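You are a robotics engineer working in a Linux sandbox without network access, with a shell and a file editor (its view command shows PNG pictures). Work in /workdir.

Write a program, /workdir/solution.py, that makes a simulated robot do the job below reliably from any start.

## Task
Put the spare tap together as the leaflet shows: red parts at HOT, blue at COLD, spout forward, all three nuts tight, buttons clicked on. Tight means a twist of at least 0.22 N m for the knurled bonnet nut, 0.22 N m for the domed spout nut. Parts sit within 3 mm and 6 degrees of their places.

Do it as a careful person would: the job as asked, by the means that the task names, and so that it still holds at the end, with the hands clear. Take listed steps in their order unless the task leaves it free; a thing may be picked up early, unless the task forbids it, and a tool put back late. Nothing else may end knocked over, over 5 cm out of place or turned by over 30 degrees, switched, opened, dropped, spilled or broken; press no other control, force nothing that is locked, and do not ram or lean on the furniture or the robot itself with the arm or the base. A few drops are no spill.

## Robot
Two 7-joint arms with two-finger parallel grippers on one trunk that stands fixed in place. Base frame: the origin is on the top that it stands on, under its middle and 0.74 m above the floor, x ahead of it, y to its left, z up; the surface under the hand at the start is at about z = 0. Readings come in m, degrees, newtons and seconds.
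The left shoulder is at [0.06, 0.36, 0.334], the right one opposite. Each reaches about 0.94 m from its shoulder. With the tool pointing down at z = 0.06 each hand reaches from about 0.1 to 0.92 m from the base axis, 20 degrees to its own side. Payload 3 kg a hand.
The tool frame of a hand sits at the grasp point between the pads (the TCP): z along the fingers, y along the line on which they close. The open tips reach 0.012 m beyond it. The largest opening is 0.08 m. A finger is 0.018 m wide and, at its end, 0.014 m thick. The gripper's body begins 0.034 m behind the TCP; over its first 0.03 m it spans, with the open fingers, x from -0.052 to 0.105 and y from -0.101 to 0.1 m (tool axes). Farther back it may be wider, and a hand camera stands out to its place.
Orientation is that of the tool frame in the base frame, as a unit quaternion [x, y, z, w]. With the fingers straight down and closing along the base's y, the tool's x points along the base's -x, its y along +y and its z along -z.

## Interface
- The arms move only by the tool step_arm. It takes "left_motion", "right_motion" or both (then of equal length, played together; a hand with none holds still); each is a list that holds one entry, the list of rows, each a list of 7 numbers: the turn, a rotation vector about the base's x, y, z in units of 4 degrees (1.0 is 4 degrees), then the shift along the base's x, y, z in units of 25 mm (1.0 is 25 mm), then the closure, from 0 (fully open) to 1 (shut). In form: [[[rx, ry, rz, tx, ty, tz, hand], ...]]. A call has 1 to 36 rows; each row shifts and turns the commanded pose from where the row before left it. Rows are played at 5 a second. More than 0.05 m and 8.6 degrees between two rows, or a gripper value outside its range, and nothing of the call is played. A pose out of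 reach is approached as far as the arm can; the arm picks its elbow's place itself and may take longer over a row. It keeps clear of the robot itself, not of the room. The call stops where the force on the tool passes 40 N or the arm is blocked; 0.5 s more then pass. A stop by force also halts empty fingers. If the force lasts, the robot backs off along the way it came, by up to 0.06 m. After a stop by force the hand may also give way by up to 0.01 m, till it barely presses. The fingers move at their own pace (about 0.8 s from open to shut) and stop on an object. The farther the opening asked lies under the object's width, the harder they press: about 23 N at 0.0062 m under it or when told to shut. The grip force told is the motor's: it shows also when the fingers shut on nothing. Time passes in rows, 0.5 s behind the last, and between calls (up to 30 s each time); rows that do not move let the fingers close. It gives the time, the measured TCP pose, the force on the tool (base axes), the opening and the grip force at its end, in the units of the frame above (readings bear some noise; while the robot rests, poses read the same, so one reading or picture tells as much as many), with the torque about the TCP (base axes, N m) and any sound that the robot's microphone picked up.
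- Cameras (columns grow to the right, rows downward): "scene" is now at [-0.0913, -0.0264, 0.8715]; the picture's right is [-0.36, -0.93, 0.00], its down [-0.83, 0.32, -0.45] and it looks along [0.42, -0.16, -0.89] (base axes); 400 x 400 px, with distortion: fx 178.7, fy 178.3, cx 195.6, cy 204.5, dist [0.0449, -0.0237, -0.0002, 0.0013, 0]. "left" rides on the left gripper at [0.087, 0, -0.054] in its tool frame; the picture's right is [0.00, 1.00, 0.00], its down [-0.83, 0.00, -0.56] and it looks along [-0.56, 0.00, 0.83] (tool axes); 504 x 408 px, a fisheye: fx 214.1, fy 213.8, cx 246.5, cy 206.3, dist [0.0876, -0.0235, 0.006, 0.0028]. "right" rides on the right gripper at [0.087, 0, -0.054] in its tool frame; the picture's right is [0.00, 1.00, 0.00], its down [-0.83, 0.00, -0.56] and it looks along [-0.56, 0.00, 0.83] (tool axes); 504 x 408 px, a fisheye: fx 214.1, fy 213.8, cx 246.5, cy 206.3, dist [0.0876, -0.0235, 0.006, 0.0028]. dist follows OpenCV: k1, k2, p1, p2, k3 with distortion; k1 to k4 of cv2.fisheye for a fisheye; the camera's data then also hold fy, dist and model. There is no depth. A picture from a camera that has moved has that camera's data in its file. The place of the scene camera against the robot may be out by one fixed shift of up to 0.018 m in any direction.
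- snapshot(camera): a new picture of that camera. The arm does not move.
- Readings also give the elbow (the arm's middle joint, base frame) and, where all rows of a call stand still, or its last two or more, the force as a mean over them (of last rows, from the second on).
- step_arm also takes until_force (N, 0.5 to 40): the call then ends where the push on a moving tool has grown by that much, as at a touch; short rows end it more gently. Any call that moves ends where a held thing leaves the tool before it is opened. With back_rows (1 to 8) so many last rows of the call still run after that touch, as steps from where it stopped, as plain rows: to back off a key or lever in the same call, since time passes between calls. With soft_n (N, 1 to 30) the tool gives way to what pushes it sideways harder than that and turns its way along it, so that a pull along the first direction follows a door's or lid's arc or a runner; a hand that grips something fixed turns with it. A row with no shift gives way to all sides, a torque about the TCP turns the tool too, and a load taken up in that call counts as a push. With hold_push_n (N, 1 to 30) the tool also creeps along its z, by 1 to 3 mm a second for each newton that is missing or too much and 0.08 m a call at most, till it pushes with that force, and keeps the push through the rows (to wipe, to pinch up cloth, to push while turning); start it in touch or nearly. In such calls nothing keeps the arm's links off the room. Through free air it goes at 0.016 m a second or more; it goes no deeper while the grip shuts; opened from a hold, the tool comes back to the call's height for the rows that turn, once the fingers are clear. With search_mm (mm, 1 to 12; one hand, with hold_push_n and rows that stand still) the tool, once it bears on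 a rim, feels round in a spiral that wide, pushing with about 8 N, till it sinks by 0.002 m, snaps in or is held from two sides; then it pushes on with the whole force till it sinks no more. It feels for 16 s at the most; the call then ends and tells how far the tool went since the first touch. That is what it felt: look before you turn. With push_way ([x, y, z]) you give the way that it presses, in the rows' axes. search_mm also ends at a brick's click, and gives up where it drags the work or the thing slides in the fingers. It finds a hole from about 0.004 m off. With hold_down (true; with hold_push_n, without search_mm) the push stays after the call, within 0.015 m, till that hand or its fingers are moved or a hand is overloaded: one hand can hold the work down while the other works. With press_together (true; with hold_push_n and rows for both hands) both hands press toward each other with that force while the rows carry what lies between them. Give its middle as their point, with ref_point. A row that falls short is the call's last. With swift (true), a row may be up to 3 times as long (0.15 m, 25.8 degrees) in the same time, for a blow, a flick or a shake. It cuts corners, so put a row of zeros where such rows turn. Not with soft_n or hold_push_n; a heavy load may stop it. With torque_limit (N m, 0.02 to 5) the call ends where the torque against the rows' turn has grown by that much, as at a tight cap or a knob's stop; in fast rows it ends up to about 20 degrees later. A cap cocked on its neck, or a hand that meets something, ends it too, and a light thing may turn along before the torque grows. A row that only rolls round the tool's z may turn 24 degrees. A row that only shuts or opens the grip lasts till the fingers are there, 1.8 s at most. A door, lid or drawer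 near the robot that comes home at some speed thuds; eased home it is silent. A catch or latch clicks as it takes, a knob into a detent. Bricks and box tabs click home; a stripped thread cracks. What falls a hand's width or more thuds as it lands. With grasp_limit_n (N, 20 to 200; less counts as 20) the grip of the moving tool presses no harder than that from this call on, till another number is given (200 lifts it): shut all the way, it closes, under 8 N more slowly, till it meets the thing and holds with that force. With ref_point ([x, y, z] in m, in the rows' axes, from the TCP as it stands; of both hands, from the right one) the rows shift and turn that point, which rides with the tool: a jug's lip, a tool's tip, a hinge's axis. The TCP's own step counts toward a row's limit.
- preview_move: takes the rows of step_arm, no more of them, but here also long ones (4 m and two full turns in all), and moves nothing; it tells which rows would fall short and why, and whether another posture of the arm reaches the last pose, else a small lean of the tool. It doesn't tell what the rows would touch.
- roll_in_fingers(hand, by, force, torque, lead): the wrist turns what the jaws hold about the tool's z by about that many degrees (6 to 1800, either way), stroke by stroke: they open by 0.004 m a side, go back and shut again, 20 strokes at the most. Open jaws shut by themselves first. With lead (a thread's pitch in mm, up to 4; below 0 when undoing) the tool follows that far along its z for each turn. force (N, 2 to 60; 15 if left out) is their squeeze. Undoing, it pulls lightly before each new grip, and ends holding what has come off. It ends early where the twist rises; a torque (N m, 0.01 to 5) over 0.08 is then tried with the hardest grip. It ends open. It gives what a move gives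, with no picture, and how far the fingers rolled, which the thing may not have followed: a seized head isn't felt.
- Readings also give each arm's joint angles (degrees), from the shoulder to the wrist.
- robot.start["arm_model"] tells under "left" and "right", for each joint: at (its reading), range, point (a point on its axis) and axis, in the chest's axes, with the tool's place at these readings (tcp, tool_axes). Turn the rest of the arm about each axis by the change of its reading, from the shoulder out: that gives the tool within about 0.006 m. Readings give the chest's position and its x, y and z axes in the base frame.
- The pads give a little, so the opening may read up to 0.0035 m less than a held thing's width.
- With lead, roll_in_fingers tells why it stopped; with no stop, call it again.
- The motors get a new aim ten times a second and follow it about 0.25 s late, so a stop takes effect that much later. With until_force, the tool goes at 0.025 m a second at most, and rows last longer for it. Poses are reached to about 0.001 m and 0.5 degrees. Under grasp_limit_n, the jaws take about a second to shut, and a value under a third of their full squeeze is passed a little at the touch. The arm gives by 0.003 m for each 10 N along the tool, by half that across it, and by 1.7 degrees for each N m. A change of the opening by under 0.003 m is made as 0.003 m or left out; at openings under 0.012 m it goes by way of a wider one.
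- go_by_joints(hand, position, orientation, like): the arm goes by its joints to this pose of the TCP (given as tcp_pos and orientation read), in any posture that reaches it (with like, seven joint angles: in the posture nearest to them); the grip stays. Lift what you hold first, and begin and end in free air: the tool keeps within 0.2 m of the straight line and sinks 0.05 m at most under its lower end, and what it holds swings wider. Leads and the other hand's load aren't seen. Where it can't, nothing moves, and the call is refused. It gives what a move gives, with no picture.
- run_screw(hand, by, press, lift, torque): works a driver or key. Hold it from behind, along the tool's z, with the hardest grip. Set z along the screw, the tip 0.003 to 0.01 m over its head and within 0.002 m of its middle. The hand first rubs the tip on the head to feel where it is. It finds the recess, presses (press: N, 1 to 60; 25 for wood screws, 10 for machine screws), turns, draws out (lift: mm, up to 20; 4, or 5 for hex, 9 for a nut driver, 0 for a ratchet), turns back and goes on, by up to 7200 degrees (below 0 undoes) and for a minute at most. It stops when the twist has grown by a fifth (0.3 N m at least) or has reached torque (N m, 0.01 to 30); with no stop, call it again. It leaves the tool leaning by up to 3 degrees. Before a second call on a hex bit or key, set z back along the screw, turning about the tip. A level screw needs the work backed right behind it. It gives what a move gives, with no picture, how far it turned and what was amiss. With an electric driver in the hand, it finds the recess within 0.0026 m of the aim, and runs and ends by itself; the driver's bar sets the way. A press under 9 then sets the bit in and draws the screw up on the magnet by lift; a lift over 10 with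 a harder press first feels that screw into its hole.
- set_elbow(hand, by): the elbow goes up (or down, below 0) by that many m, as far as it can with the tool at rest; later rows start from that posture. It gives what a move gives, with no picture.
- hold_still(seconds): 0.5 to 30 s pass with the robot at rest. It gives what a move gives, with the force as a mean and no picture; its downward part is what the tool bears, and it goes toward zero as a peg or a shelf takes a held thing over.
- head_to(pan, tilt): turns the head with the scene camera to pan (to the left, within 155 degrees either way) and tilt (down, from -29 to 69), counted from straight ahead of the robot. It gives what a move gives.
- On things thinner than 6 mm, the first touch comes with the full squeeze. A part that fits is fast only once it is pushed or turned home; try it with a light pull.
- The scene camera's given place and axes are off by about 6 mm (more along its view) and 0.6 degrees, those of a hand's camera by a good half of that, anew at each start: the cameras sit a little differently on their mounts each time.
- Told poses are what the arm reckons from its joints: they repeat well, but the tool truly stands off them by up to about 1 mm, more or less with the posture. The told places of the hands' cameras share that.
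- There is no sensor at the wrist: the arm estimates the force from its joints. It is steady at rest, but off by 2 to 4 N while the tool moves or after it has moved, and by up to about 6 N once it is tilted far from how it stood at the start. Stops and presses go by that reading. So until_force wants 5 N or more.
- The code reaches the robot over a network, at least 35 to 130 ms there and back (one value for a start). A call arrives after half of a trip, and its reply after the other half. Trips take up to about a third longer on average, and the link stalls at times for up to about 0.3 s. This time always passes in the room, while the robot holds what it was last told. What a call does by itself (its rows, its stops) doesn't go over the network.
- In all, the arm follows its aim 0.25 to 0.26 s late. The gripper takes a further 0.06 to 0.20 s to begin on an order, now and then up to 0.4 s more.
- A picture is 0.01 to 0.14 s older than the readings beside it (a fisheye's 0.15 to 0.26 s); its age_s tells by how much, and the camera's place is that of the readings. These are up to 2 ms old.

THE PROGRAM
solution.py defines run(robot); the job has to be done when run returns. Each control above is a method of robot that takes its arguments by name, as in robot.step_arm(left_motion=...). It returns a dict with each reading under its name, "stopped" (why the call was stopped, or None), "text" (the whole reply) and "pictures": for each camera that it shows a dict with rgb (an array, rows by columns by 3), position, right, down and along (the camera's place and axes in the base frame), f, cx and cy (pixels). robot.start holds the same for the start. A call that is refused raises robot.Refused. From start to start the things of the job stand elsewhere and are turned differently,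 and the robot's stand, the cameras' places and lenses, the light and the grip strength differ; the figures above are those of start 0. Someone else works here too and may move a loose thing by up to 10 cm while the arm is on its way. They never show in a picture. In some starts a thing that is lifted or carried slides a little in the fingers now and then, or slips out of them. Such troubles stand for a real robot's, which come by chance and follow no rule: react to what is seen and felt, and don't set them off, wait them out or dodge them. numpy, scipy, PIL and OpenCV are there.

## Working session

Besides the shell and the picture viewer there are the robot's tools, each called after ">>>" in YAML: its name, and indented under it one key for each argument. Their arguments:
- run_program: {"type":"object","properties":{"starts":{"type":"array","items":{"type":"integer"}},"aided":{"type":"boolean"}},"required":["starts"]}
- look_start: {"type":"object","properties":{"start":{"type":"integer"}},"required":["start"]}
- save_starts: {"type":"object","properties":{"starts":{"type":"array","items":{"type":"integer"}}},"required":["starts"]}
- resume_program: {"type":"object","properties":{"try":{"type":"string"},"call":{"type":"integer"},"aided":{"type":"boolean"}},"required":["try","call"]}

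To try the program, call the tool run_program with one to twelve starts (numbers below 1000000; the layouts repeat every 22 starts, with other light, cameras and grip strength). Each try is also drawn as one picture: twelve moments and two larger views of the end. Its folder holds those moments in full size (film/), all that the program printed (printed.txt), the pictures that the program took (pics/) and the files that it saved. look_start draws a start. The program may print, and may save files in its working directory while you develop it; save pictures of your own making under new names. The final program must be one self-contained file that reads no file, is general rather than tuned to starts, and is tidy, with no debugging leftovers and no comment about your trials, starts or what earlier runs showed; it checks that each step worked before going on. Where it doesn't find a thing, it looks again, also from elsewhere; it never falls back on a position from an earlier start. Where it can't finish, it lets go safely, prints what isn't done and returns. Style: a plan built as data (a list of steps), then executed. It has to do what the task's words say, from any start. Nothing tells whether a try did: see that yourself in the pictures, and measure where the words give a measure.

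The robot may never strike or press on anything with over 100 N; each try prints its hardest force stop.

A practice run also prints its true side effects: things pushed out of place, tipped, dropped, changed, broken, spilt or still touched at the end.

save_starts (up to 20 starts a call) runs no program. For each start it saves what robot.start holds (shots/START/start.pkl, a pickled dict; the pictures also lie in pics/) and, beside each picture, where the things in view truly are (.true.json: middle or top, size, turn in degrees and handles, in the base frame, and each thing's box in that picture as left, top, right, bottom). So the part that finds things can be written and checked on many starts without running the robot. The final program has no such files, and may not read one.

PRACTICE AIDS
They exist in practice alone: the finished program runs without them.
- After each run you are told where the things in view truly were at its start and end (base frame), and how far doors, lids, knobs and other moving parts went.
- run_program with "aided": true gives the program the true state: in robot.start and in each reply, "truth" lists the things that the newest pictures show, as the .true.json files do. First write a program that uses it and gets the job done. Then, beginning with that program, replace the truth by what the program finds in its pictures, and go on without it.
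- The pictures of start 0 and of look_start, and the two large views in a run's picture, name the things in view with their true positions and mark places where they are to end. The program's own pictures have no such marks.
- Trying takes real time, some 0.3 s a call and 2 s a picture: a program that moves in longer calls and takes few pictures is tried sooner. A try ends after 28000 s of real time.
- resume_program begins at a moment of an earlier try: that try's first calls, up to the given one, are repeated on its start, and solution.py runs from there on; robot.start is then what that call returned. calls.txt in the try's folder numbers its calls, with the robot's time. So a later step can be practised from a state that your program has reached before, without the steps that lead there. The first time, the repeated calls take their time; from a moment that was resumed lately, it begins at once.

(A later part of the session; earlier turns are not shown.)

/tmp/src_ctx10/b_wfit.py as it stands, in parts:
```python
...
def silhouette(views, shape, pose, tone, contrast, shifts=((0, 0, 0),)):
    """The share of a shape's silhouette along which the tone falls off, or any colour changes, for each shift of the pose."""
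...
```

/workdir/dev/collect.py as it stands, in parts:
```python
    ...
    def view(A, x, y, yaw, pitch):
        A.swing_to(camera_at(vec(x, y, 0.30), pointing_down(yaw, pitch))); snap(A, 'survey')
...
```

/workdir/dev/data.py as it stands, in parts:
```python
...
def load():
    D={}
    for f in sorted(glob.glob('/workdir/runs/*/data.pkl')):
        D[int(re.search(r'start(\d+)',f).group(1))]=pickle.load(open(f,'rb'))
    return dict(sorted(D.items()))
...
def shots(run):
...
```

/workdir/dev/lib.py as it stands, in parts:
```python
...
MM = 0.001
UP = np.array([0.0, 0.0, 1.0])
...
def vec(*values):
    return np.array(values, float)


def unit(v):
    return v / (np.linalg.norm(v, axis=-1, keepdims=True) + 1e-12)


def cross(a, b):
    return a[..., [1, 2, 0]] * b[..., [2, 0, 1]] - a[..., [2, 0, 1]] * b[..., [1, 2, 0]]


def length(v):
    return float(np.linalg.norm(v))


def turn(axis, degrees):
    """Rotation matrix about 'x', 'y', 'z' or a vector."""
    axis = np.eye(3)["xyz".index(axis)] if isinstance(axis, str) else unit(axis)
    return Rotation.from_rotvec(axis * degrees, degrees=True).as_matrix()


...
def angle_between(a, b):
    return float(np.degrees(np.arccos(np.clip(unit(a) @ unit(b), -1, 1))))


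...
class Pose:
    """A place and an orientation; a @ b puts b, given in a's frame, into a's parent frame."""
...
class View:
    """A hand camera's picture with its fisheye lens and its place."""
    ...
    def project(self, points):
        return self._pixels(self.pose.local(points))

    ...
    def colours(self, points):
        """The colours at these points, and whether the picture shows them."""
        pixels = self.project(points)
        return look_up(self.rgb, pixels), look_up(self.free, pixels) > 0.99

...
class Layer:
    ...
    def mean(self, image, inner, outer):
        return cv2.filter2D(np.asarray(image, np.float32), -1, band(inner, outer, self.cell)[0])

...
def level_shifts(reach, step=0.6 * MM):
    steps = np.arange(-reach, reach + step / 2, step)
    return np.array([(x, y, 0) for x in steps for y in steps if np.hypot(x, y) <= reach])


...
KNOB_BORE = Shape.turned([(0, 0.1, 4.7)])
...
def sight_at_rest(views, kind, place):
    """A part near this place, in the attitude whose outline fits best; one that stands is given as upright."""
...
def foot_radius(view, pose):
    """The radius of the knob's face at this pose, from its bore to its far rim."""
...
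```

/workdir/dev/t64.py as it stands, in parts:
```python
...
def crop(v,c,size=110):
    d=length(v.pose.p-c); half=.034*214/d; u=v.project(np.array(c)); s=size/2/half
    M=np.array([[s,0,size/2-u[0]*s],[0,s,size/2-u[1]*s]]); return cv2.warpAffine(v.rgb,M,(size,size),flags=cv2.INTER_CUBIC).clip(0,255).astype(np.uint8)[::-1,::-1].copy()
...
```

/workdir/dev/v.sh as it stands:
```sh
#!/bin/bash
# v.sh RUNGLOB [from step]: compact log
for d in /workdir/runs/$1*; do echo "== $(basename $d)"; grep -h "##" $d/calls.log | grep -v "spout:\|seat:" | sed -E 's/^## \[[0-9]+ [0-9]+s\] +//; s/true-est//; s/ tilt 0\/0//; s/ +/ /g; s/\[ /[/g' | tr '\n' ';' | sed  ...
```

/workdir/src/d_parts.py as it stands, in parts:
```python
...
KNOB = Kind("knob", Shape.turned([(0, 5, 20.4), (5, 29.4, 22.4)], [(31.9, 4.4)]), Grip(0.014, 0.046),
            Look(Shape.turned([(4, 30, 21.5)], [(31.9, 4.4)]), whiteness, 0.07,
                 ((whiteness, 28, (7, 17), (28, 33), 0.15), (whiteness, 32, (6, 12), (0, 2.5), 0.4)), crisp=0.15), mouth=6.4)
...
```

View /tmp/a.png

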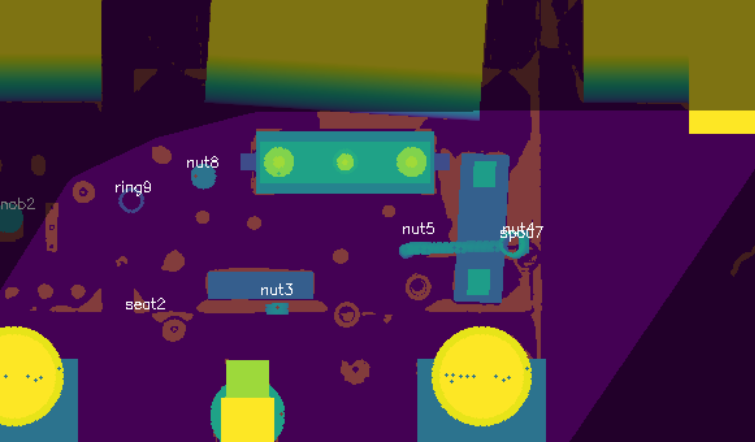

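```bash
cd /workdir; grep -n "passed its limit\|TROUBLE the left" runs/048_start28/calls.log | cut -c1-200 | head -4; awk '/scan \[353.8/{f=1} f' runs/048_start28/calls.log | grep -v "set_elbow\|snapshot" | cut -c1-170 | sed -n 12,26p; cat src/d_tumbled.py; ls runs/048_start28/ runs/048_start28/film
```

```text
1041:## [1083 1593s] TROUBLE the left arm was stopped: stopped in row 19 (left hand): the force on the tool passed its  @ fetch>find>examine>peek><genexpr>>try_go>follow
1050:## [1092 1608s] TROUBLE the left arm was stopped: stopped in row 31 (left hand): the force on the tool passed its  @ fetch>find>examine>peek><genexpr>>try_go>follow
1061:## [1103 1622s] TROUBLE the left arm was stopped: stopped in row 18 (left hand): the force on the tool passed its  @ fetch>find>examine>peek><genexpr>>try_go>follow
1067:## [1108 1631s] TROUBLE the left arm was stopped: stopped in row 16 (left hand): the force on the tool passed its  @ fetch>find>examine>peek><genexpr>>try_go>follow
## [1083 1593s] TROUBLE the left arm was stopped: stopped in row 19 (left hand): the force on the tool passed its  @ fetch>find>examine>peek><genexpr>>try_go>follow
1084 1594  l 3 rz0 dz0.0 c0.00  [400.1 564.4  40.5] F [0.5 0.8 0.8] Tz-0.17 op79.8 gf0  
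1085 1596  l 6 rz0 dz50.0 c0.00  [399.4 563.8  90.7] F [-0.4  1.3 -0.7] Tz-0.27 op80.0 gf0  
1086 1597  r 3 rz0 dz0.0 c0.00  [ 240.6 -672.3  360.9] F [-1.4  0.   0. ] Tz0.14 op79.8 gf0  
## [1086 1597s] STEP 7 knob at COLD
1088 1600 examine l 11 rz-0 dz-56.9 c0.00  [402.2 565.   36.9] F [ 2.   0.  10.2] Tz-0.30 op79.8 gf0  
1089 1600 examine l 1 rz0 dz0.0 c0.00  [402.2 564.9  36.8] F [2.  0.  9.9] Tz-0.28 op79.8 gf0  
1092 1608 examine l 31 rz-86 dz25.4 c0.00  [308.3 580.6  62. ] F [-1.1  1.8  1. ] Tz-0.04 op80.0 gf0 ['stopped in row 31 (left hand): the force on the tool passed '] 
## [1092 1608s] TROUBLE the left arm was stopped: stopped in row 31 (left hand): the force on the tool passed its  @ fetch>find>examine>peek><genexpr>>try_go>follow
1093 1609  l 3 rz0 dz0.0 c0.00  [308.2 580.5  62.1] F [-0.5  1.5  0.6] Tz-0.07 op80.0 gf0  
1094 1610  l 6 rz0 dz50.0 c0.00  [308.3 580.  112.5] F [-0.6  0.8 -1.7] Tz-0.26 op80.0 gf0  
1095 1612  r 3 rz0 dz0.0 c0.00  [ 240.6 -672.3  360.9] F [-1.1  0.1 -0.5] Tz0.09 op79.8 gf0  
## [1095 1612s] STEP 7 knob at COLD
1097 1616 examine l 16 rz-0 dz-78.8 c0.00  [389.1 521.1  39.9] F [-3.6  5.8 21.1] Tz-0.41 op80.0 gf0  
1100 1618 examine l 1 rz0 dz0.0 c0.00  [389.2 520.9  39.9] F [-3.1  5.5 21. ] Tz-0.40 op80.0 gf0  
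# ---------------------------------------------------------------- parts that may have tumbled

KNOB_BORE = Shape.turned([(0, 0.1, 4.7)])
KNOB_FACES = 19.7 * MM      # between the radii of the knob's top and of its wider foot


def edginess(views, grid, foot):
    """From 0 to 1, how sharply the colour changes just over this level."""
    return fuse(views, grid, foot + 0.008, lambda layer: [np.hypot(*layer.edge)], screened=not foot)[0]


def outlined(views, kind, pose, shifts=((0, 0, 0),)):
    ways = (None, 7), (kind.look.tone, kind.look.contrast)
    return np.mean([silhouette(views, kind.shape, pose, tone, contrast, shifts) for tone, contrast in ways], axis=0)


def sight_among(views, kind, poses, reach):
    """The best of these poses, moved onto the part's outline; also gives the share of that which edges draw."""
    shifts = level_shifts(reach, 1.5 * MM)
    scores = np.array([outlined(views, kind, pose, shifts) for pose in poses])
    best, shift = np.unravel_index(scores.argmax(), scores.shape)
    pose, share = fit_pose(views, kind.shape, poses[best] + shifts[shift], [0.003, 0.003, 0.001, FIXED, FIXED, 0.1],
                           (2.5, 1.5, 1.5), creases=False)
    score = float(outlined(views, kind, pose)[0] * ramp(share, 0.05, 0.28))
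    return Sighting(kind, pose + UP * (poses[best].p[2] - pose.p[2]), score, fallen=bool(pose.R[2, 2] < 0.9)), share


def sight_at_rest(views, kind, place):
    """A part near this place, in the attitude whose outline fits best; one that stands is given as upright."""
    def attitudes(tilt):
        return [settled(kind, turn("z", yaw) @ turn("y", tilt)) + place for yaw in range(0, 360 if tilt % 180 else 1, 15)]
    seen, _ = max((sight_among(views, kind, attitudes(tilt), 0.014) for tilt in (0, 180, *kind.lies)),
                  key=lambda fit: fit[0].score * fit[1])
    return replace(seen, pose=Pose(vec(*seen.pose.p[:2], place[2])), fallen=False) if abs(seen.pose.R[2, 2]) > 0.9 else seen


def sight_strays(views, kind, grid, foot, news):
    """Parts of this kind, however they lie, at the spots of a level where the most edges are new."""
    spots = cv2.GaussianBlur(np.float32(news), (0, 0), 0.8 * max(kind.radius, kind.height / 2) / grid.cell)
    found = [sight_at_rest(near, kind, vec(*xy, foot)) for _, xy in grid.peaks(spots, 0.014, 0.08)[:5]
             for near in [nearest_views(views, vec(*xy, foot + 0.01), 4)] if near]
    return [seen for seen in found if seen.score > 0.3]


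def foot_radius(view, pose):
    """The radius of the knob's face at this pose, from its bore to its far rim."""
    shifts = level_shifts(0.003, 0.2 * MM) @ pose.R.T
    face = pose + shifts[silhouette([view], KNOB_BORE, pose, brightness, -1.5, shifts).argmax()]
    away, radii = bearing(-face.local(view.pose.p)), np.arange(17, 22.6, 0.25) * MM
    rays = np.array([turn("z", away + angle)[:, 0] for angle in range(-40, 41, 4)])
    colours = view.colours(face @ np.multiply.outer(radii, rays))[0]
    steps = np.linalg.norm(colours[4:] - colours[:-4], axis=-1)
    return radii[2 + (steps / (steps.max(0) + 3)).mean(1).argmax()]


def shows_foot(views, seen):
    """How much the end that this sighting takes for the foot looks like it; 0 if no picture shows that end."""
    def facing(least, most):
        return [view for view in views if least <= angle_between(seen.pose.p - view.pose.p, seen.pose.R[:, 2]) < most]
    if seen.kind is KNOB:
        return sum(np.clip((foot_radius(view, seen.pose) - KNOB_FACES) / MM, -0.5, 0.5) for view in facing(38, 68))
    mouth = Shape.turned([(0, 0.1, seen.kind.mouth)])
    return sum(silhouette([view], mouth, seen.pose, brightness, -0.25, level_shifts(0.001, 0.5 * MM)).max() - 0.4 for view in facing(0, 60))


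def right_way_round(views, seen, expected):
    """The sighting, turned end for end if its ends show so; in doubt its axis is nearer the expected one."""
    pose = seen.pose @ Pose(UP * seen.kind.height, turn("x", 180))
    ways = [seen, replace(seen, pose=pose, fallen=True)] if seen.kind.mouth else [seen]
    return max(ways, key=lambda way: len(ways) == 1 or shows_foot(views, way) + 0.1 * way.pose.R[:, 2] @ expected)


runs/048_start28/:
calls.log
calls.txt
film
film.png
pics
printed.txt
shots.pkl
solution.py
state0.pkl
state1.pkl
state2.pkl
state3.pkl
state4.pkl
state5.pkl
state6.pkl
state7.pkl

runs/048_start28/film:
00_0s.png
01_51s.png
02_93s.png
03_189s.png
04_266s.png
05_412s.png
06_565s.png
07_821s.png
08_964s.png
09_1189s.png
10_1399s.png
11_1662s.png
```

```bash
cd /workdir/dev; cat data.py t64.py | head -70; sed -n 1,75p ../src/d_parts.py
```

```text
import sys; sys.path.insert(0,'/workdir/dev')
from lib import *; import pickle, glob, time, cam, re
np.set_printoptions(precision=2,suppress=True,linewidth=200)
def load():
    D={}
    for f in sorted(glob.glob('/workdir/runs/*/data.pkl')):
        D[int(re.search(r'start(\d+)',f).group(1))]=pickle.load(open(f,'rb'))
    return dict(sorted(D.items()))
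def draw(view,shape,pose,half=60,scale=4,**kw):
    c=view.project(pose@np.mean([(a+b)/2 for a,b,r in shape.pieces],0))
    M=np.array([[scale,0,(half-c[0])*scale],[0,scale,(half-c[1])*scale]],float)
    im=cv2.warpAffine(view.rgb,M,(2*half*scale,2*half*scale),flags=cv2.INTER_CUBIC).clip(0,255).astype(np.uint8)
    P,_=shape.outline(pose.local(view.pose.p),**kw)
    for u,v in (view.project(pose@P)-c+half)*scale:
        cv2.circle(im,(int(u*16),int(v*16)),12,(255,0,255),-1,cv2.LINE_AA,4)
    return im[::-1,::-1].copy()
def scene(s,D=None):
    d=(D or load())[s]; f=f'/workdir/dev/cal{s}.pkl'
    import os
    if os.path.exists(f): C=pickle.load(open(f,'rb'))
    else:
        C={}
        for side in ('right','left'):
            V=[View(c,c['p'],0.08,np.zeros(6),1.0) for c in d['shots'] if c['tag'] in('calib','survey','close') and c['side']==side and (c['tag']=='calib' or length(c['position'][:2]-d['tap'][0][:2])<0.25)]
            cor,tap,sh=calibrate(V,Pose(*d['tap']),0.005); C[side]=(cor,tap.p,tap.R,sh,white_balance(V,tap))
        pickle.dump(C,open(f,'wb'))
    V=[]
    for c in d['shots']:
        v=View(c,c['p'],c['opening'],C[c['side']][0],C[c['side']][4]); v.tag=c['tag']; v.side=c['side']; v.name=c.get('name'); v.centre=c.get('centre'); V.append(v)
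    return V,Pose(*C['right'][1:3]),d['truth'],C
def flat(v,x,y,z,half,res):
    n=int(round(half/res)); g=np.arange(-n,n+1)*res; X,Y=np.meshgrid(x-g,y-g,indexing='ij')
    return v.colours(np.stack([X,Y,np.full_like(X,z)],-1))[0].clip(0,255).astype(np.uint8)
def shots(run):
    out=[]; f=open(glob.glob(f'/workdir/runs/{run}/shots.pkl')[0],'rb')
    while True:
        try: c=pickle.load(f)
        except EOFError: break
        c['rgb']=cv2.imdecode(c['rgb'],1); out.append(c)
    last={c['side']:c for c in out}
    V=[]
    for c in out:
        early=c['step'] is None; k=last[c['side']] if early else c
        v=View(c,c['p'],c['opening'],k['cor'],k['gain'])
        for a in('tag','side','n','truth','step','opening'): setattr(v,a,c[a])
        v.arm=Pose(c['p'],c['R']); v.held=c['held'] and Sighting(BYNAME[c['held'][0]],Pose(*c['held'][1:]),1); v.pic=c
        V.append(v)
    return V
BYNAME={k.name:k for k in KINDS+(SPOUT,)}
def u8(v): return v.rgb.clip(0,255).astype(np.uint8)[::-1,::-1].copy()
from data import *
from ds import KEY
ORDER=(BONNET_NUT, KNOB, DOMED_NUT, RED_BUTTON, SEAT, RING, RED_CARTRIDGE, DIVERTER)
def cases(run):
    """groups of views with the truth of the tumbled part"""
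    V=[v for v in shots(run) if v.step is not None]; out=[]; seen0={}
    for v in V:
        if v.held: continue
        k=ORDER[v.step]
        if v.tag=='fallen' or v.tag in('fclose','look_twice'):
            T=[t for t in v.truth if KEY[k] in t['name']]
            if not T: continue
            t=min(T,key=lambda t:angle_between(v.pose.R[:,2],np.array(t['centre'])-v.pose.p)-40*(t['tilt']>20))
            key=(v.step,tuple(np.round(t['centre'],2)),t['tilt']//20)
            if not out or out[-1]['key']!=key: out.append(dict(key=key,kind=k,t=t,far=[],near=[]))
            out[-1]['far' if v.tag=='fallen' else 'near'].append(v)
    return out
def crop(v,c,size=110):
    d=length(v.pose.p-c); half=.034*214/d; u=v.project(np.array(c)); s=size/2/half
    M=np.array([[s,0,size/2-u[0]*s],[0,s,size/2-u[1]*s]]); return cv2.warpAffine(v.rgb,M,(size,size),flags=cv2.INTER_CUBIC).clip(0,255).astype(np.uint8)[::-1,::-1].copy()
# ---------------------------------------------------------------- the small parts

@dataclass(frozen=True)
class Look:
    """What stands out of a part in a picture: a face, by its tone and that much contrast, and marks.

    A mark is (tone, height, band of radii, band to compare it with, contrast between the two), in mm.
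    crisp is the share of the outline that edges draw in a good picture.
    """
    face: Shape
    tone: object
    contrast: float
    marks: tuple
    crisp: float = 0.28


@dataclass(frozen=True)
class Grip:
    """The fingertips' height over the part's foot, the width there, the squeeze and the most lean."""
    height: float
    width: float
    squeeze: float = 200.0
    lean: float = 30.0


@dataclass(frozen=True, eq=False)
class Kind:
    name: str
    shape: Shape
    grip: Grip
    look: Look
    mouth: float = 0.0      # the radius of the opening under a part that has a right way up, in mm
    lies: tuple = (90,)     # the tilts at which it rests on its side

    @property
    def height(self):
        """At the axis that it stands or turns on."""
        return self.shape.skin[np.linalg.norm(self.shape.skin[:, :2], axis=1) < 0.02, 2].max()

    @property
    def radius(self):
        return max(radius for _, _, radius in self.shape.pieces)


@dataclass(eq=False)
class Sighting:
    kind: Kind
    pose: Pose
    score: float = 1.0
    fallen: bool = False        # a small part that lies on its side or upside down
    examined: bool = True       # whether it is known which way up it is

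    @property
    def width(self):
        return 2 * self.kind.radius if self.fallen else self.kind.grip.width

    @property
    def skin(self):
        return self.pose @ self.kind.shape.skin

    @property
    def core(self):
        """Some points just inside the skin, which nothing touches when the part slides along a thing."""
        shape = self.kind.shape
        return self.pose @ (shape.skin - 2.5 * MM * shape.normals)[::7] + UP * 2 * MM

    @property
    def middle(self):
        return self.pose @ self.kind.shape.skin.mean(0)


def cartridge(name, colour):
    shape = Shape.turned([(0, 14, 8.5), (14, 16.5, 12.1), (16.5, 58.6, 4.4)])
    marks = (colour, 15, (0, 11), (18, 22), 0.6), (colour, 55, (0, 3), (18, 22), 0.5)
    return Kind(name, shape, Grip(0.042, 0.009), Look(shape, colour, 0.4, marks), lies=(61, 100))
```

```bash
cd /workdir/dev; export OMP_NUM_THREADS=1 OPENBLAS_NUM_THREADS=1; sed -n 76,170p ../src/d_parts.py; cat > t77.py <<'P'
from t64 import *
rows=[]
for run,step,c in (('048_start28',6,vec(.339,.2045,.016)),('048_start27',6,vec(.088,-.166,.016)),('048_start28',7,vec(.4125,.110,.023))):
    V=[v for v in shots(run) if v.step==step and v.tag=='examine'][:5]
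    V=[v for v in V if length((v.pose.p-c)[:2])<.2]
    seen=sight_at_rest(V,KNOB,c*(1,1,0))
    pose = seen.pose @ Pose(UP * seen.kind.height, turn("x", 180))
    for p in (seen.pose,pose):
        print(run,[(round(angle_between(p.p - v.pose.p, p.R[:, 2])),round(foot_radius(v,p)*1000,1)) for v in V if angle_between(p.p - v.pose.p, p.R[:, 2])<80])
    r=[crop(v,c,200) for v in V]; r+=[r[0]*0]*(5-len(r)); rows.append(np.hstack(r))
cv2.imwrite('/tmp/a.png',np.vstack(rows)[...,::-1])
P
python t77.py
```

```text
def button(name, colour):
    shape = Shape.turned([(0, 9.2, 8.6)])
    return Kind(name, shape, Grip(0.002, 0.018), Look(shape, colour, 0.4, ((colour, 7, (0, 7), (11, 14), 0.6),)), mouth=4.6)


SEAT = Kind("rubber seat", Shape.turned([(0, 11, 8.7)], [(11, 3.8)]), Grip(0.006, 0.0175, squeeze=20),
            Look(Shape.turned([(0, 11, 8.7)]), darkness, 0.3, ((darkness, 8, (3, 8), (11, 15), 0.45),)))
RED_CARTRIDGE, BLUE_CARTRIDGE = cartridge("red cartridge", red), cartridge("blue cartridge", blue)
BONNET_NUT = Kind("bonnet nut", Shape.turned([(0, 15, 16.8)], [(15, 6.7)]), Grip(0.009, 0.035, lean=0),
                  Look(Shape.turned([(14.5, 15, 16.8)], [(15, 6.7)]), whiteness, 0.3,
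                       ((whiteness, 15, (9, 15), (20, 24), 0.45), (whiteness, 15, (8, 11), (0, 4), 0.7))), mouth=13.4)
KNOB = Kind("knob", Shape.turned([(0, 5, 20.4), (5, 29.4, 22.4)], [(31.9, 4.4)]), Grip(0.014, 0.046),
            Look(Shape.turned([(4, 30, 21.5)], [(31.9, 4.4)]), whiteness, 0.07,
                 ((whiteness, 28, (7, 17), (28, 33), 0.15), (whiteness, 32, (6, 12), (0, 2.5), 0.4)), crisp=0.15), mouth=6.4)
RED_BUTTON, BLUE_BUTTON = button("red button", red), button("blue button", blue)
DIVERTER = Kind("diverter", Shape.turned([(0, 21, 7.3), (21, 33, 3.9)]), Grip(0.025, 0.008, lean=21),
                Look(Shape.turned([(2, 21, 7.3)]), goldenness, 0.15,
                     ((goldenness, 17, (3, 7), (12, 16), 0.25), (whiteness, 33, (0, 3), (6, 9), 0.4))))
RING = Kind("bearing ring", Shape.turned([(0, 7, 18.9)], [(0, 13.4), (7, 13.4)]), Grip(0.001, 0.038),
            Look(Shape.turned([(5, 7, 18.9)], [(5, 13.4), (7, 13.4)]), whiteness, 0.3,
                 ((whiteness, 7, (14.5, 18), (21, 25), 0.45), (whiteness, 7, (14.5, 18), (7, 11), 0.45))))
DOMED_NUT = Kind("domed nut", Shape.turned([(0, 19.5, 19), (19.5, 22, 17.2)]), Grip(0.004, 0.038, lean=0),
                 Look(Shape.turned([(20, 21.5, 17.4)]), whiteness, 0.3,
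                      ((whiteness, 22, (0, 6), (22, 26), 0.45), (whiteness, 22, (11, 16), (20, 24), 0.45))), mouth=13.4)
KINDS = (SEAT, RED_CARTRIDGE, BLUE_CARTRIDGE, BONNET_NUT, KNOB, RED_BUTTON, BLUE_BUTTON, DIVERTER, RING, DOMED_NUT)
SURE, LIKELY, FAINT = 0.65, 0.48, 0.22      # scores of sightings


def upright(views):
    """The spread for fitting a thing that stands; several views also tell how far the camera's height is out."""
    return [0.003, 0.003, 0.0012 if len(views) > 1 else FIXED] + [FIXED] * 3


def mark_maps(views, kinds, grid, foot=0.0):
    """For each kind, how well its marks show over each cell, from 0 to 1."""
    def show(layer, marks):
        tones = {tone: tone(layer.rgb) for tone in {mark[0] for mark in marks}}
        return [np.tanh((layer.mean(tones[tone], *vec(*inside) * MM) - layer.mean(tones[tone], *vec(*outside) * MM)) / contrast)
                for tone, _, inside, outside, contrast in marks]
    every, maps = {mark for kind in kinds for mark in kind.look.marks}, {}
    for height in {mark[1] for mark in every}:
        marks = [mark for mark in every if mark[1] == height]
        shown = fuse(views, grid, foot + height * MM, functools.partial(show, marks=marks), len(marks), 0.018, 0.5)
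        maps.update(zip(marks, shown.clip(0)))
    return {kind: np.prod([maps[mark] for mark in kind.look.marks], axis=0) ** (1 / len(kind.look.marks)) for kind in kinds}


def sight(views, kind, pose, reaches):
    """A part drawn onto the edges near this pose, scored by how well its outline shows."""
    look = kind.look
    fitted, share = fit_pose(views, kind.shape, pose, upright(views), reaches)
    score = silhouette(views, look.face, fitted, look.tone, look.contrast)[0] * ramp(share, 0.05, look.crisp)
    return Sighting(kind, Pose(vec(*fitted.p[:2], pose.p[2])), float(score))


def overlap(one, other):
    return length((one.middle - other.middle)[:2]) < 0.8 * (one.kind.radius + other.kind.radius)


def sight_parts(views, grid, known):
    """The small parts that stand on the table, outside the known cells; the best seen first."""
    found = []
    for kind, marks in mark_maps(views, KINDS, grid).items():
        for score, xy in grid.peaks(marks * ~known, 0.012, 0.4)[:8]:
            near = nearest_views(views, vec(*xy, 0), 4)
            if near:
                found.append(sight(near, kind, Pose(vec(*xy, 0)), (3, 2, 1.5)))
                found[-1].score *= score
    kept = []
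    for seen in sorted(found, key=lambda seen: -seen.score):
        if seen.score > FAINT and not any(overlap(seen, other) for other in kept):
            kept.append(seen)
    return kept


def settled(kind, R):
    """A part's pose on the table in this orientation, with its middle over the origin."""
    skin = kind.shape.skin @ R.T
    return Pose(-vec(*skin[:, :2].mean(0), skin[:, 2].min()), R)


def level_shifts(reach, step=0.6 * MM):
    steps = np.arange(-reach, reach + step / 2, step)
    return np.array([(x, y, 0) for x in steps for y in steps if np.hypot(x, y) <= reach])


def sight_again(views, seen, reach=0.006):
    """A part's exact place, near where it was seen."""
    look, shifts = seen.kind.look, level_shifts(reach)
    pose = seen.pose + shifts[silhouette(views, look.face, seen.pose, look.tone, look.contrast, shifts).argmax()]
    return sight(views, seen.kind, pose, (2.5, 2, 1.5))


048_start28 []
048_start28 [(44, np.float64(20.5)), (44, np.float64(17.5)), (44, np.float64(21.0)), (44, np.float64(20.0)), (8, np.float64(19.2))]
048_start27 []
048_start27 [(43, np.float64(19.8)), (42, np.float64(19.5)), (8, np.float64(19.8))]
048_start28 [(54, np.float64(19.2))]
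048_start28 [(51, np.float64(20.5))]
```

View /tmp/a.png

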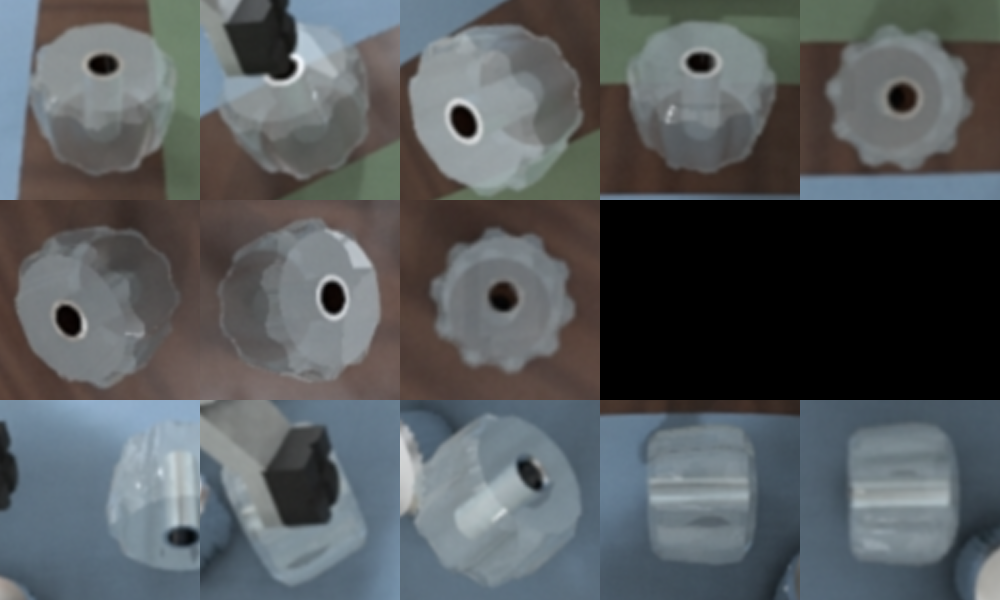

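```bash
cd /workdir/dev; export OMP_NUM_THREADS=1 OPENBLAS_NUM_THREADS=1; cat > t78.py <<'P'
from t64 import *
import os
out=[]
for d in sorted(glob.glob('/workdir/runs/04[2-8]*')):
    if not os.path.exists(d+'/shots.pkl'): continue
    f=open(d+'/shots.pkl','rb')
    while True:
        try: c=pickle.load(f)
        except EOFError: break
        if c['step'] is None: continue
        for t in c['truth']:
            if 'acrylic' in t['name'] and length(np.array(t['centre'])-c['position'])<.2:
                out.append((os.path.basename(d),c,t))
pickle.dump(out,open('/tmp/knobs.pkl','wb'))
print(collections.Counter((r,int(t['tilt']//30*30)) for r,c,t in out if t['tilt']>20), len(out))
P
python t78.py; cat > t79.py <<'P'
from t64 import *
K=pickle.load(open('/tmp/knobs.pkl','rb'))
def mk(c):
    c=dict(c); c['rgb']=cv2.imdecode(c['rgb'],1); return View(c,c['p'],c['opening'],c['cor'],c['gain'])
def enh(im):
    g=im.astype(float); m=g.mean((0,1)); s=g.std(); return ((g-m)/s*55+128).clip(0,255).astype(np.uint8)
if __name__=='__main__':
  rows=[]
  for sel in (lambda t:t['tilt']>160,lambda t:t['tilt']<10 and t['centre'][2]<.02):
    L=[(length(np.array(t['centre'])-c['position']),r,c,t) for r,c,t in K if sel(t)]
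    L=[x for x in L if abs(mk(x[2]).project(np.array(x[3]['centre']))-(250,200)).max()<150]
    L.sort(key=lambda x:x[0]); L=L[:40:4] if len(L)>40 else L[:10]
    r=[crop(mk(c),np.array(t['centre']),240) for d,_,c,t in L]; r+=[r[0]*0]*(10-len(r)); rows+=[np.hstack(r[:5]),np.hstack(r[5:])]
    print([(x[1][:3],round(x[0]*1000)) for x in L])
  cv2.imwrite('/tmp/a.png',np.vstack(rows)[...,::-1])
P
python t79.py
```

```text
Counter({('048_start28', 90): 52, ('042_start17', 180): 44, ('045_start19', 90): 6, ('045_start19', 180): 3, ('045_start6', 90): 3, ('045_start6', 180): 2}) 1731
[('045', 105), ('042', 107), ('042', 108), ('042', 108), ('045', 110), ('042', 113), ('045', 117), ('042', 120), ('042', 122), ('042', 124)]
[('048', 104), ('045', 106), ('042', 108), ('048', 110), ('048', 116), ('045', 118), ('048', 121), ('048', 122), ('043', 123), ('048', 123)]
```

View /tmp/a.png

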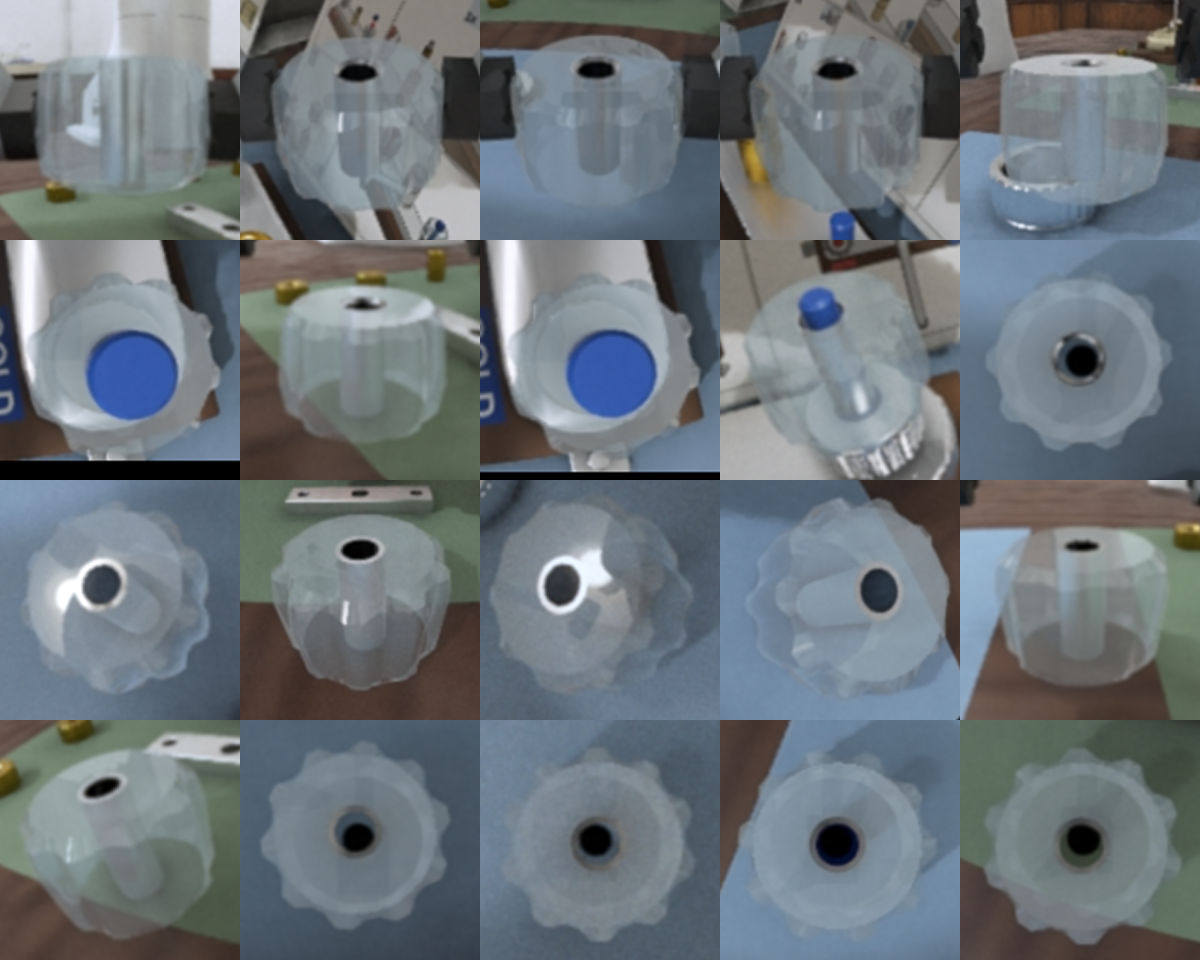

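```bash
cd /workdir/dev; export OMP_NUM_THREADS=1 OPENBLAS_NUM_THREADS=1; cat > t80.py <<'P'
from t79 import *
def face(v,p,half=.011,n=110):
    g=np.linspace(-half,half,n); a=unit((p-v.pose.p)*(1,1,0)); b=cross(UP,a)
    return v.colours(p-g[:,None,None]*a-g[None,:,None]*b)[0].clip(0,255).astype(np.uint8)
def items(inv):
    L=[]
    for r,c,t in K:
        if not (t['tilt']>170 if inv else t['tilt']<5) or (t['centre'][2]>.02 and not c['held']) or (c['held'] and c['held'][0]!='knob'): continue
        p=np.array(t['centre'])+UP*.016; d=length(p-c['position']); ang=angle_between(c['position']-p,UP)
        if d<.17 and ang<66: L.append((ang,d,r,c,p))
    return sorted(L,key=lambda x:x[0])
if __name__=='__main__':
  rows=[]
  for inv in (1,0):
    L=items(inv); print(len(L)); n=20 if inv else 40; L=[L[int(i*len(L)/n)] for i in range(n)] if len(L)>n else L
    r=[]
    for ang,d,run,c,p in L:
        im=face(mk(c),p).copy(); cv2.putText(im,'%d %d'%(ang,d*1000),(1,10),0,.35,(255,255,0),1); r.append(im)
    r+=[r[0]*0]*(-len(r)%10); rows+=[np.hstack(r[i:i+10]) for i in range(0,len(r),10)]
  cv2.imwrite('/tmp/a.png',np.vstack(rows)[...,::-1])
P
python t80.py
```

```text
6
359
```

View /tmp/a.png

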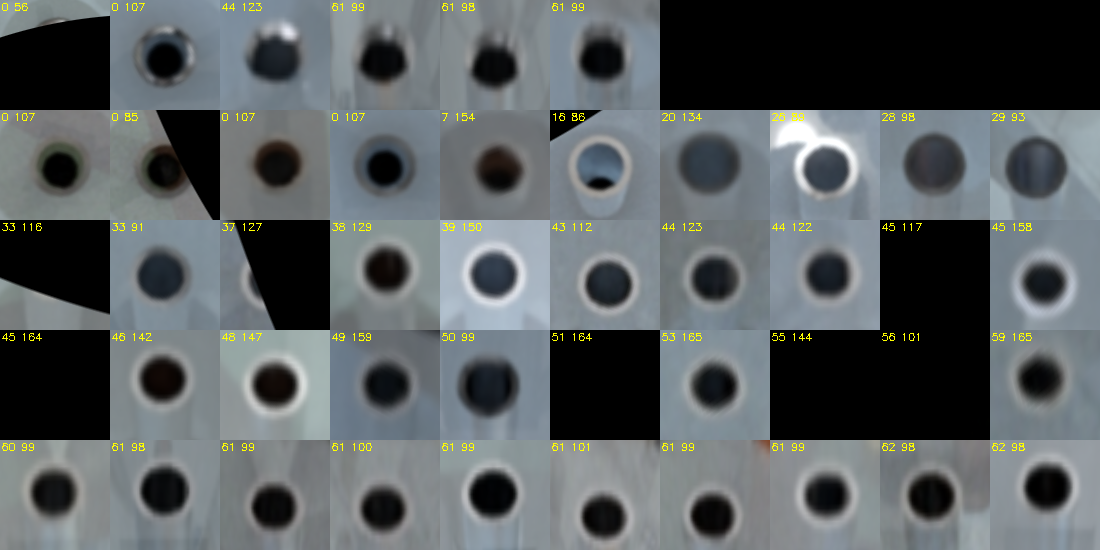

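```bash
cd /workdir/dev; export OMP_NUM_THREADS=1 OPENBLAS_NUM_THREADS=1; grep -n "def silhouette" -A22 ../src/b_wfit.py; grep -n "def colours" -A12 ../src/b_view.py;  grep -n "def shows" -A8 ../src/b_view.py; grep -n "def brightness" -A3 ../src/b_view.py; cat > t81.py <<'P'
from t80 import *
def lopsided(view,pose,radii=(4.2,4.8,5.4,6.0,6.6)):
    shifts = level_shifts(0.003, 0.3 * MM) @ pose.R.T
    sc=silhouette([view], KNOB_BORE, pose, brightness, -1.0, shifts)
    face = pose + shifts[sc.argmax()]
    rays=np.array([turn('z',a)[:,0] for a in range(0,360,12)])
    pts=np.multiply.outer(vec(*radii)*MM,rays)
    S=level_shifts(0.0012,0.15*MM)
    col,ok=view.colours(face@(pts+S[:,None,None]))
    if not ok.all(): return None
    g=np.log(col.mean(-1)+15)
    odd=np.sqrt(((g-np.roll(g,15,-1))**2).mean((1,2)))
    return odd.min(),sc.max()
if __name__=='__main__':
  for inv in (1,0):
    R=[]
    for ang,d,run,c,p in items(inv):
        r=lopsided(mk(c),Pose(p,turn('x',180)))
        if r: R.append((ang,d*1000,*r))
    R=np.array(R)
    if inv: print(R)
    else:
        for a,b in ((0,12),(12,35),(35,52),(52,66)):
            s=(R[:,0]>=a)&(R[:,0]<b)&(R[:,3]>.3); print(a,b,s.sum(),np.percentile(R[s,2],[10,50,90,97,100]))
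P
python t81.py
```

```text
154:def silhouette(views, shape, pose, tone, contrast, shifts=((0, 0, 0),)):
155-    """The share of a shape's silhouette along which the tone falls off, or any colour changes, for each shift of the pose."""
156-    total, count = 0.0, 8.0
157-    for view in views:
158-        points, _, normals = drawn_outline(view, shape, pose, 2 * MM, False)
159-        pixels = view.project(pose @ points + np.asarray(shifts)[:, None])
160-        inside, outside = (look_up(view.rgb, pixels + side * normals) for side in (-1.5, 1.5))
161-        step = tone(inside) - tone(outside) if tone else np.sqrt(np.linalg.norm(inside - outside, axis=-1))
162-        shown = look_up(view.free, pixels + 1.5 * normals) > 0.99
163-        total = total + (shown * np.clip(step / contrast, -0.3, 1)).sum(1)
164-        count = count + shown.sum(1)
165-    return total / count
166-
167-
168-def robust_fit(misses, weights, spread, tolerance):
169-    """Parameters, each expected within its spread of zero, that make the misses small."""
170-    spread = np.asarray(spread, float)
171-    x = np.zeros(len(spread))
172-    base = misses(x)
173-    slopes = np.stack([(misses(spread * unit_step * 0.01) - base) / 0.01 for unit_step in np.eye(len(spread))], 1)
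174-    for _ in range(8):
175-        trust = weights / (1 + ((base + slopes @ x) / tolerance) ** 2) / tolerance ** 2
176-        x = -np.linalg.solve(slopes.T @ (slopes * trust[:, None]) + np.eye(len(x)), slopes.T @ (trust * base))
105:    def colours(self, points):
106-        """The colours at these points, and whether the picture shows them."""
107-        pixels = self.project(points)
108-        return look_up(self.rgb, pixels), look_up(self.free, pixels) > 0.99
109-
110-    def worth(self, points):
111-        """A weight that is high where the view is near and steep."""
112-        sight = self.pose.p - points
113-        return np.maximum(sight[..., 2], 0) ** 3 / np.square(sight).sum(-1) ** 2.5
114-
115-    def shows(self, points):
116-        """Whether the picture shows what stands at these points, where on the table something may hide it."""
117-        return self.colours(points)[1] & (self.in_sight[TABLE.cells(points)] | (points[..., 2] > 0.05))
115:    def shows(self, points):
116-        """Whether the picture shows what stands at these points, where on the table something may hide it."""
117-        return self.colours(points)[1] & (self.in_sight[TABLE.cells(points)] | (points[..., 2] > 0.05))
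118-
119-
120-def nearest_views(views, point, count):
121-    """The views that show this point, the closest first."""
122-    showing = [view for view in views if view.shows(np.array([point]))[0]]
123-    return sorted(showing, key=lambda view: length(view.pose.p - point))[:count]
190:def brightness(rgb):
191-    return np.log(rgb.max(-1) + 20)
192-
193-
[[  0.41 107.9    0.23   0.41]
 [ 44.87 123.88   0.19   0.72]
 [ 61.07  99.44   0.23   0.66]
 [ 61.39  98.57   0.23   0.66]
 [ 61.59  99.01   0.16   0.65]]
0 12 37 [0.08 0.12 0.24 0.27 0.31]
12 35 34 [0.06 0.09 0.14 0.16 0.31]
35 52 87 [0.05 0.08 0.15 0.19 0.23]
52 66 108 [0.06 0.09 0.12 0.13 0.25]
```

```bash
cd /workdir; grep -B4 -A3 "force on the tool passed" runs/048_start25/calls.log | cut -c1-220; dev/v.sh 048_start2[56] | sed 's/held [^;]*;//g' | grep -a "TROUBLE\|SHOVE\|None\|NOTHOME\|PRESS\|swing\|==" | cut -c1-1100
```

```text
206 snapshot {'camera': 'right'} []
## [206 348s]    held true-est [-0.9 -0.9  0.6] tilt 0/0 op14.4
## [206 348s]   port [0.2 0.6]
207 350 lower r 3 rz0 dz-22.0 c1.00  [439.7 -98.5  85.2] F [ 1.  -1.4 -1.5] Tz0.18 op14.4 gf17  
208 352 lower r 11 rz0 dz-15.2 c1.00 {'until_force': np.float64(6.0)} [439.9 -97.8  74.1] F [ 0.5 -1.6 -2.2] Tz-0.04 op14.4 gf17 ['stopped in row 10 (right hand): the force on the tool passed'] 
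## [208 352s]   foot 0.1 [ 0.5 -1.6 -2.2] 
209 353 carry_out r 1 rz0 dz0.0 c0.66  [439.9 -97.8  74.1] F [ 0.3 -1.6 -2.3] Tz-0.06 op27.6 gf0  
210 355 carry_out r 6 rz0 dz50.0 c0.66  [439.9 -97.4 124.3] F [ 1.9 -0.1 -2.2] Tz-0.07 op27.6 gf0  
== 048_start25
== 048_start26
 10 diverter on the post;close diverter [448.2 43. ] right lean0 0.85 moved [0.8 -0.7] [-0. 0.7 0. ];TROUBLE the right arm was stopped: stopped in row 5 (right hand): the  th @ carry_out>fetch>take>move>follow;scan [449. 42.3 53.9];traced diverter [449. 42.3 39.7] [(0.93, array([449., 44., 14.]), False)] truly [(array([449., 44., 17.]), 0)] ;
```

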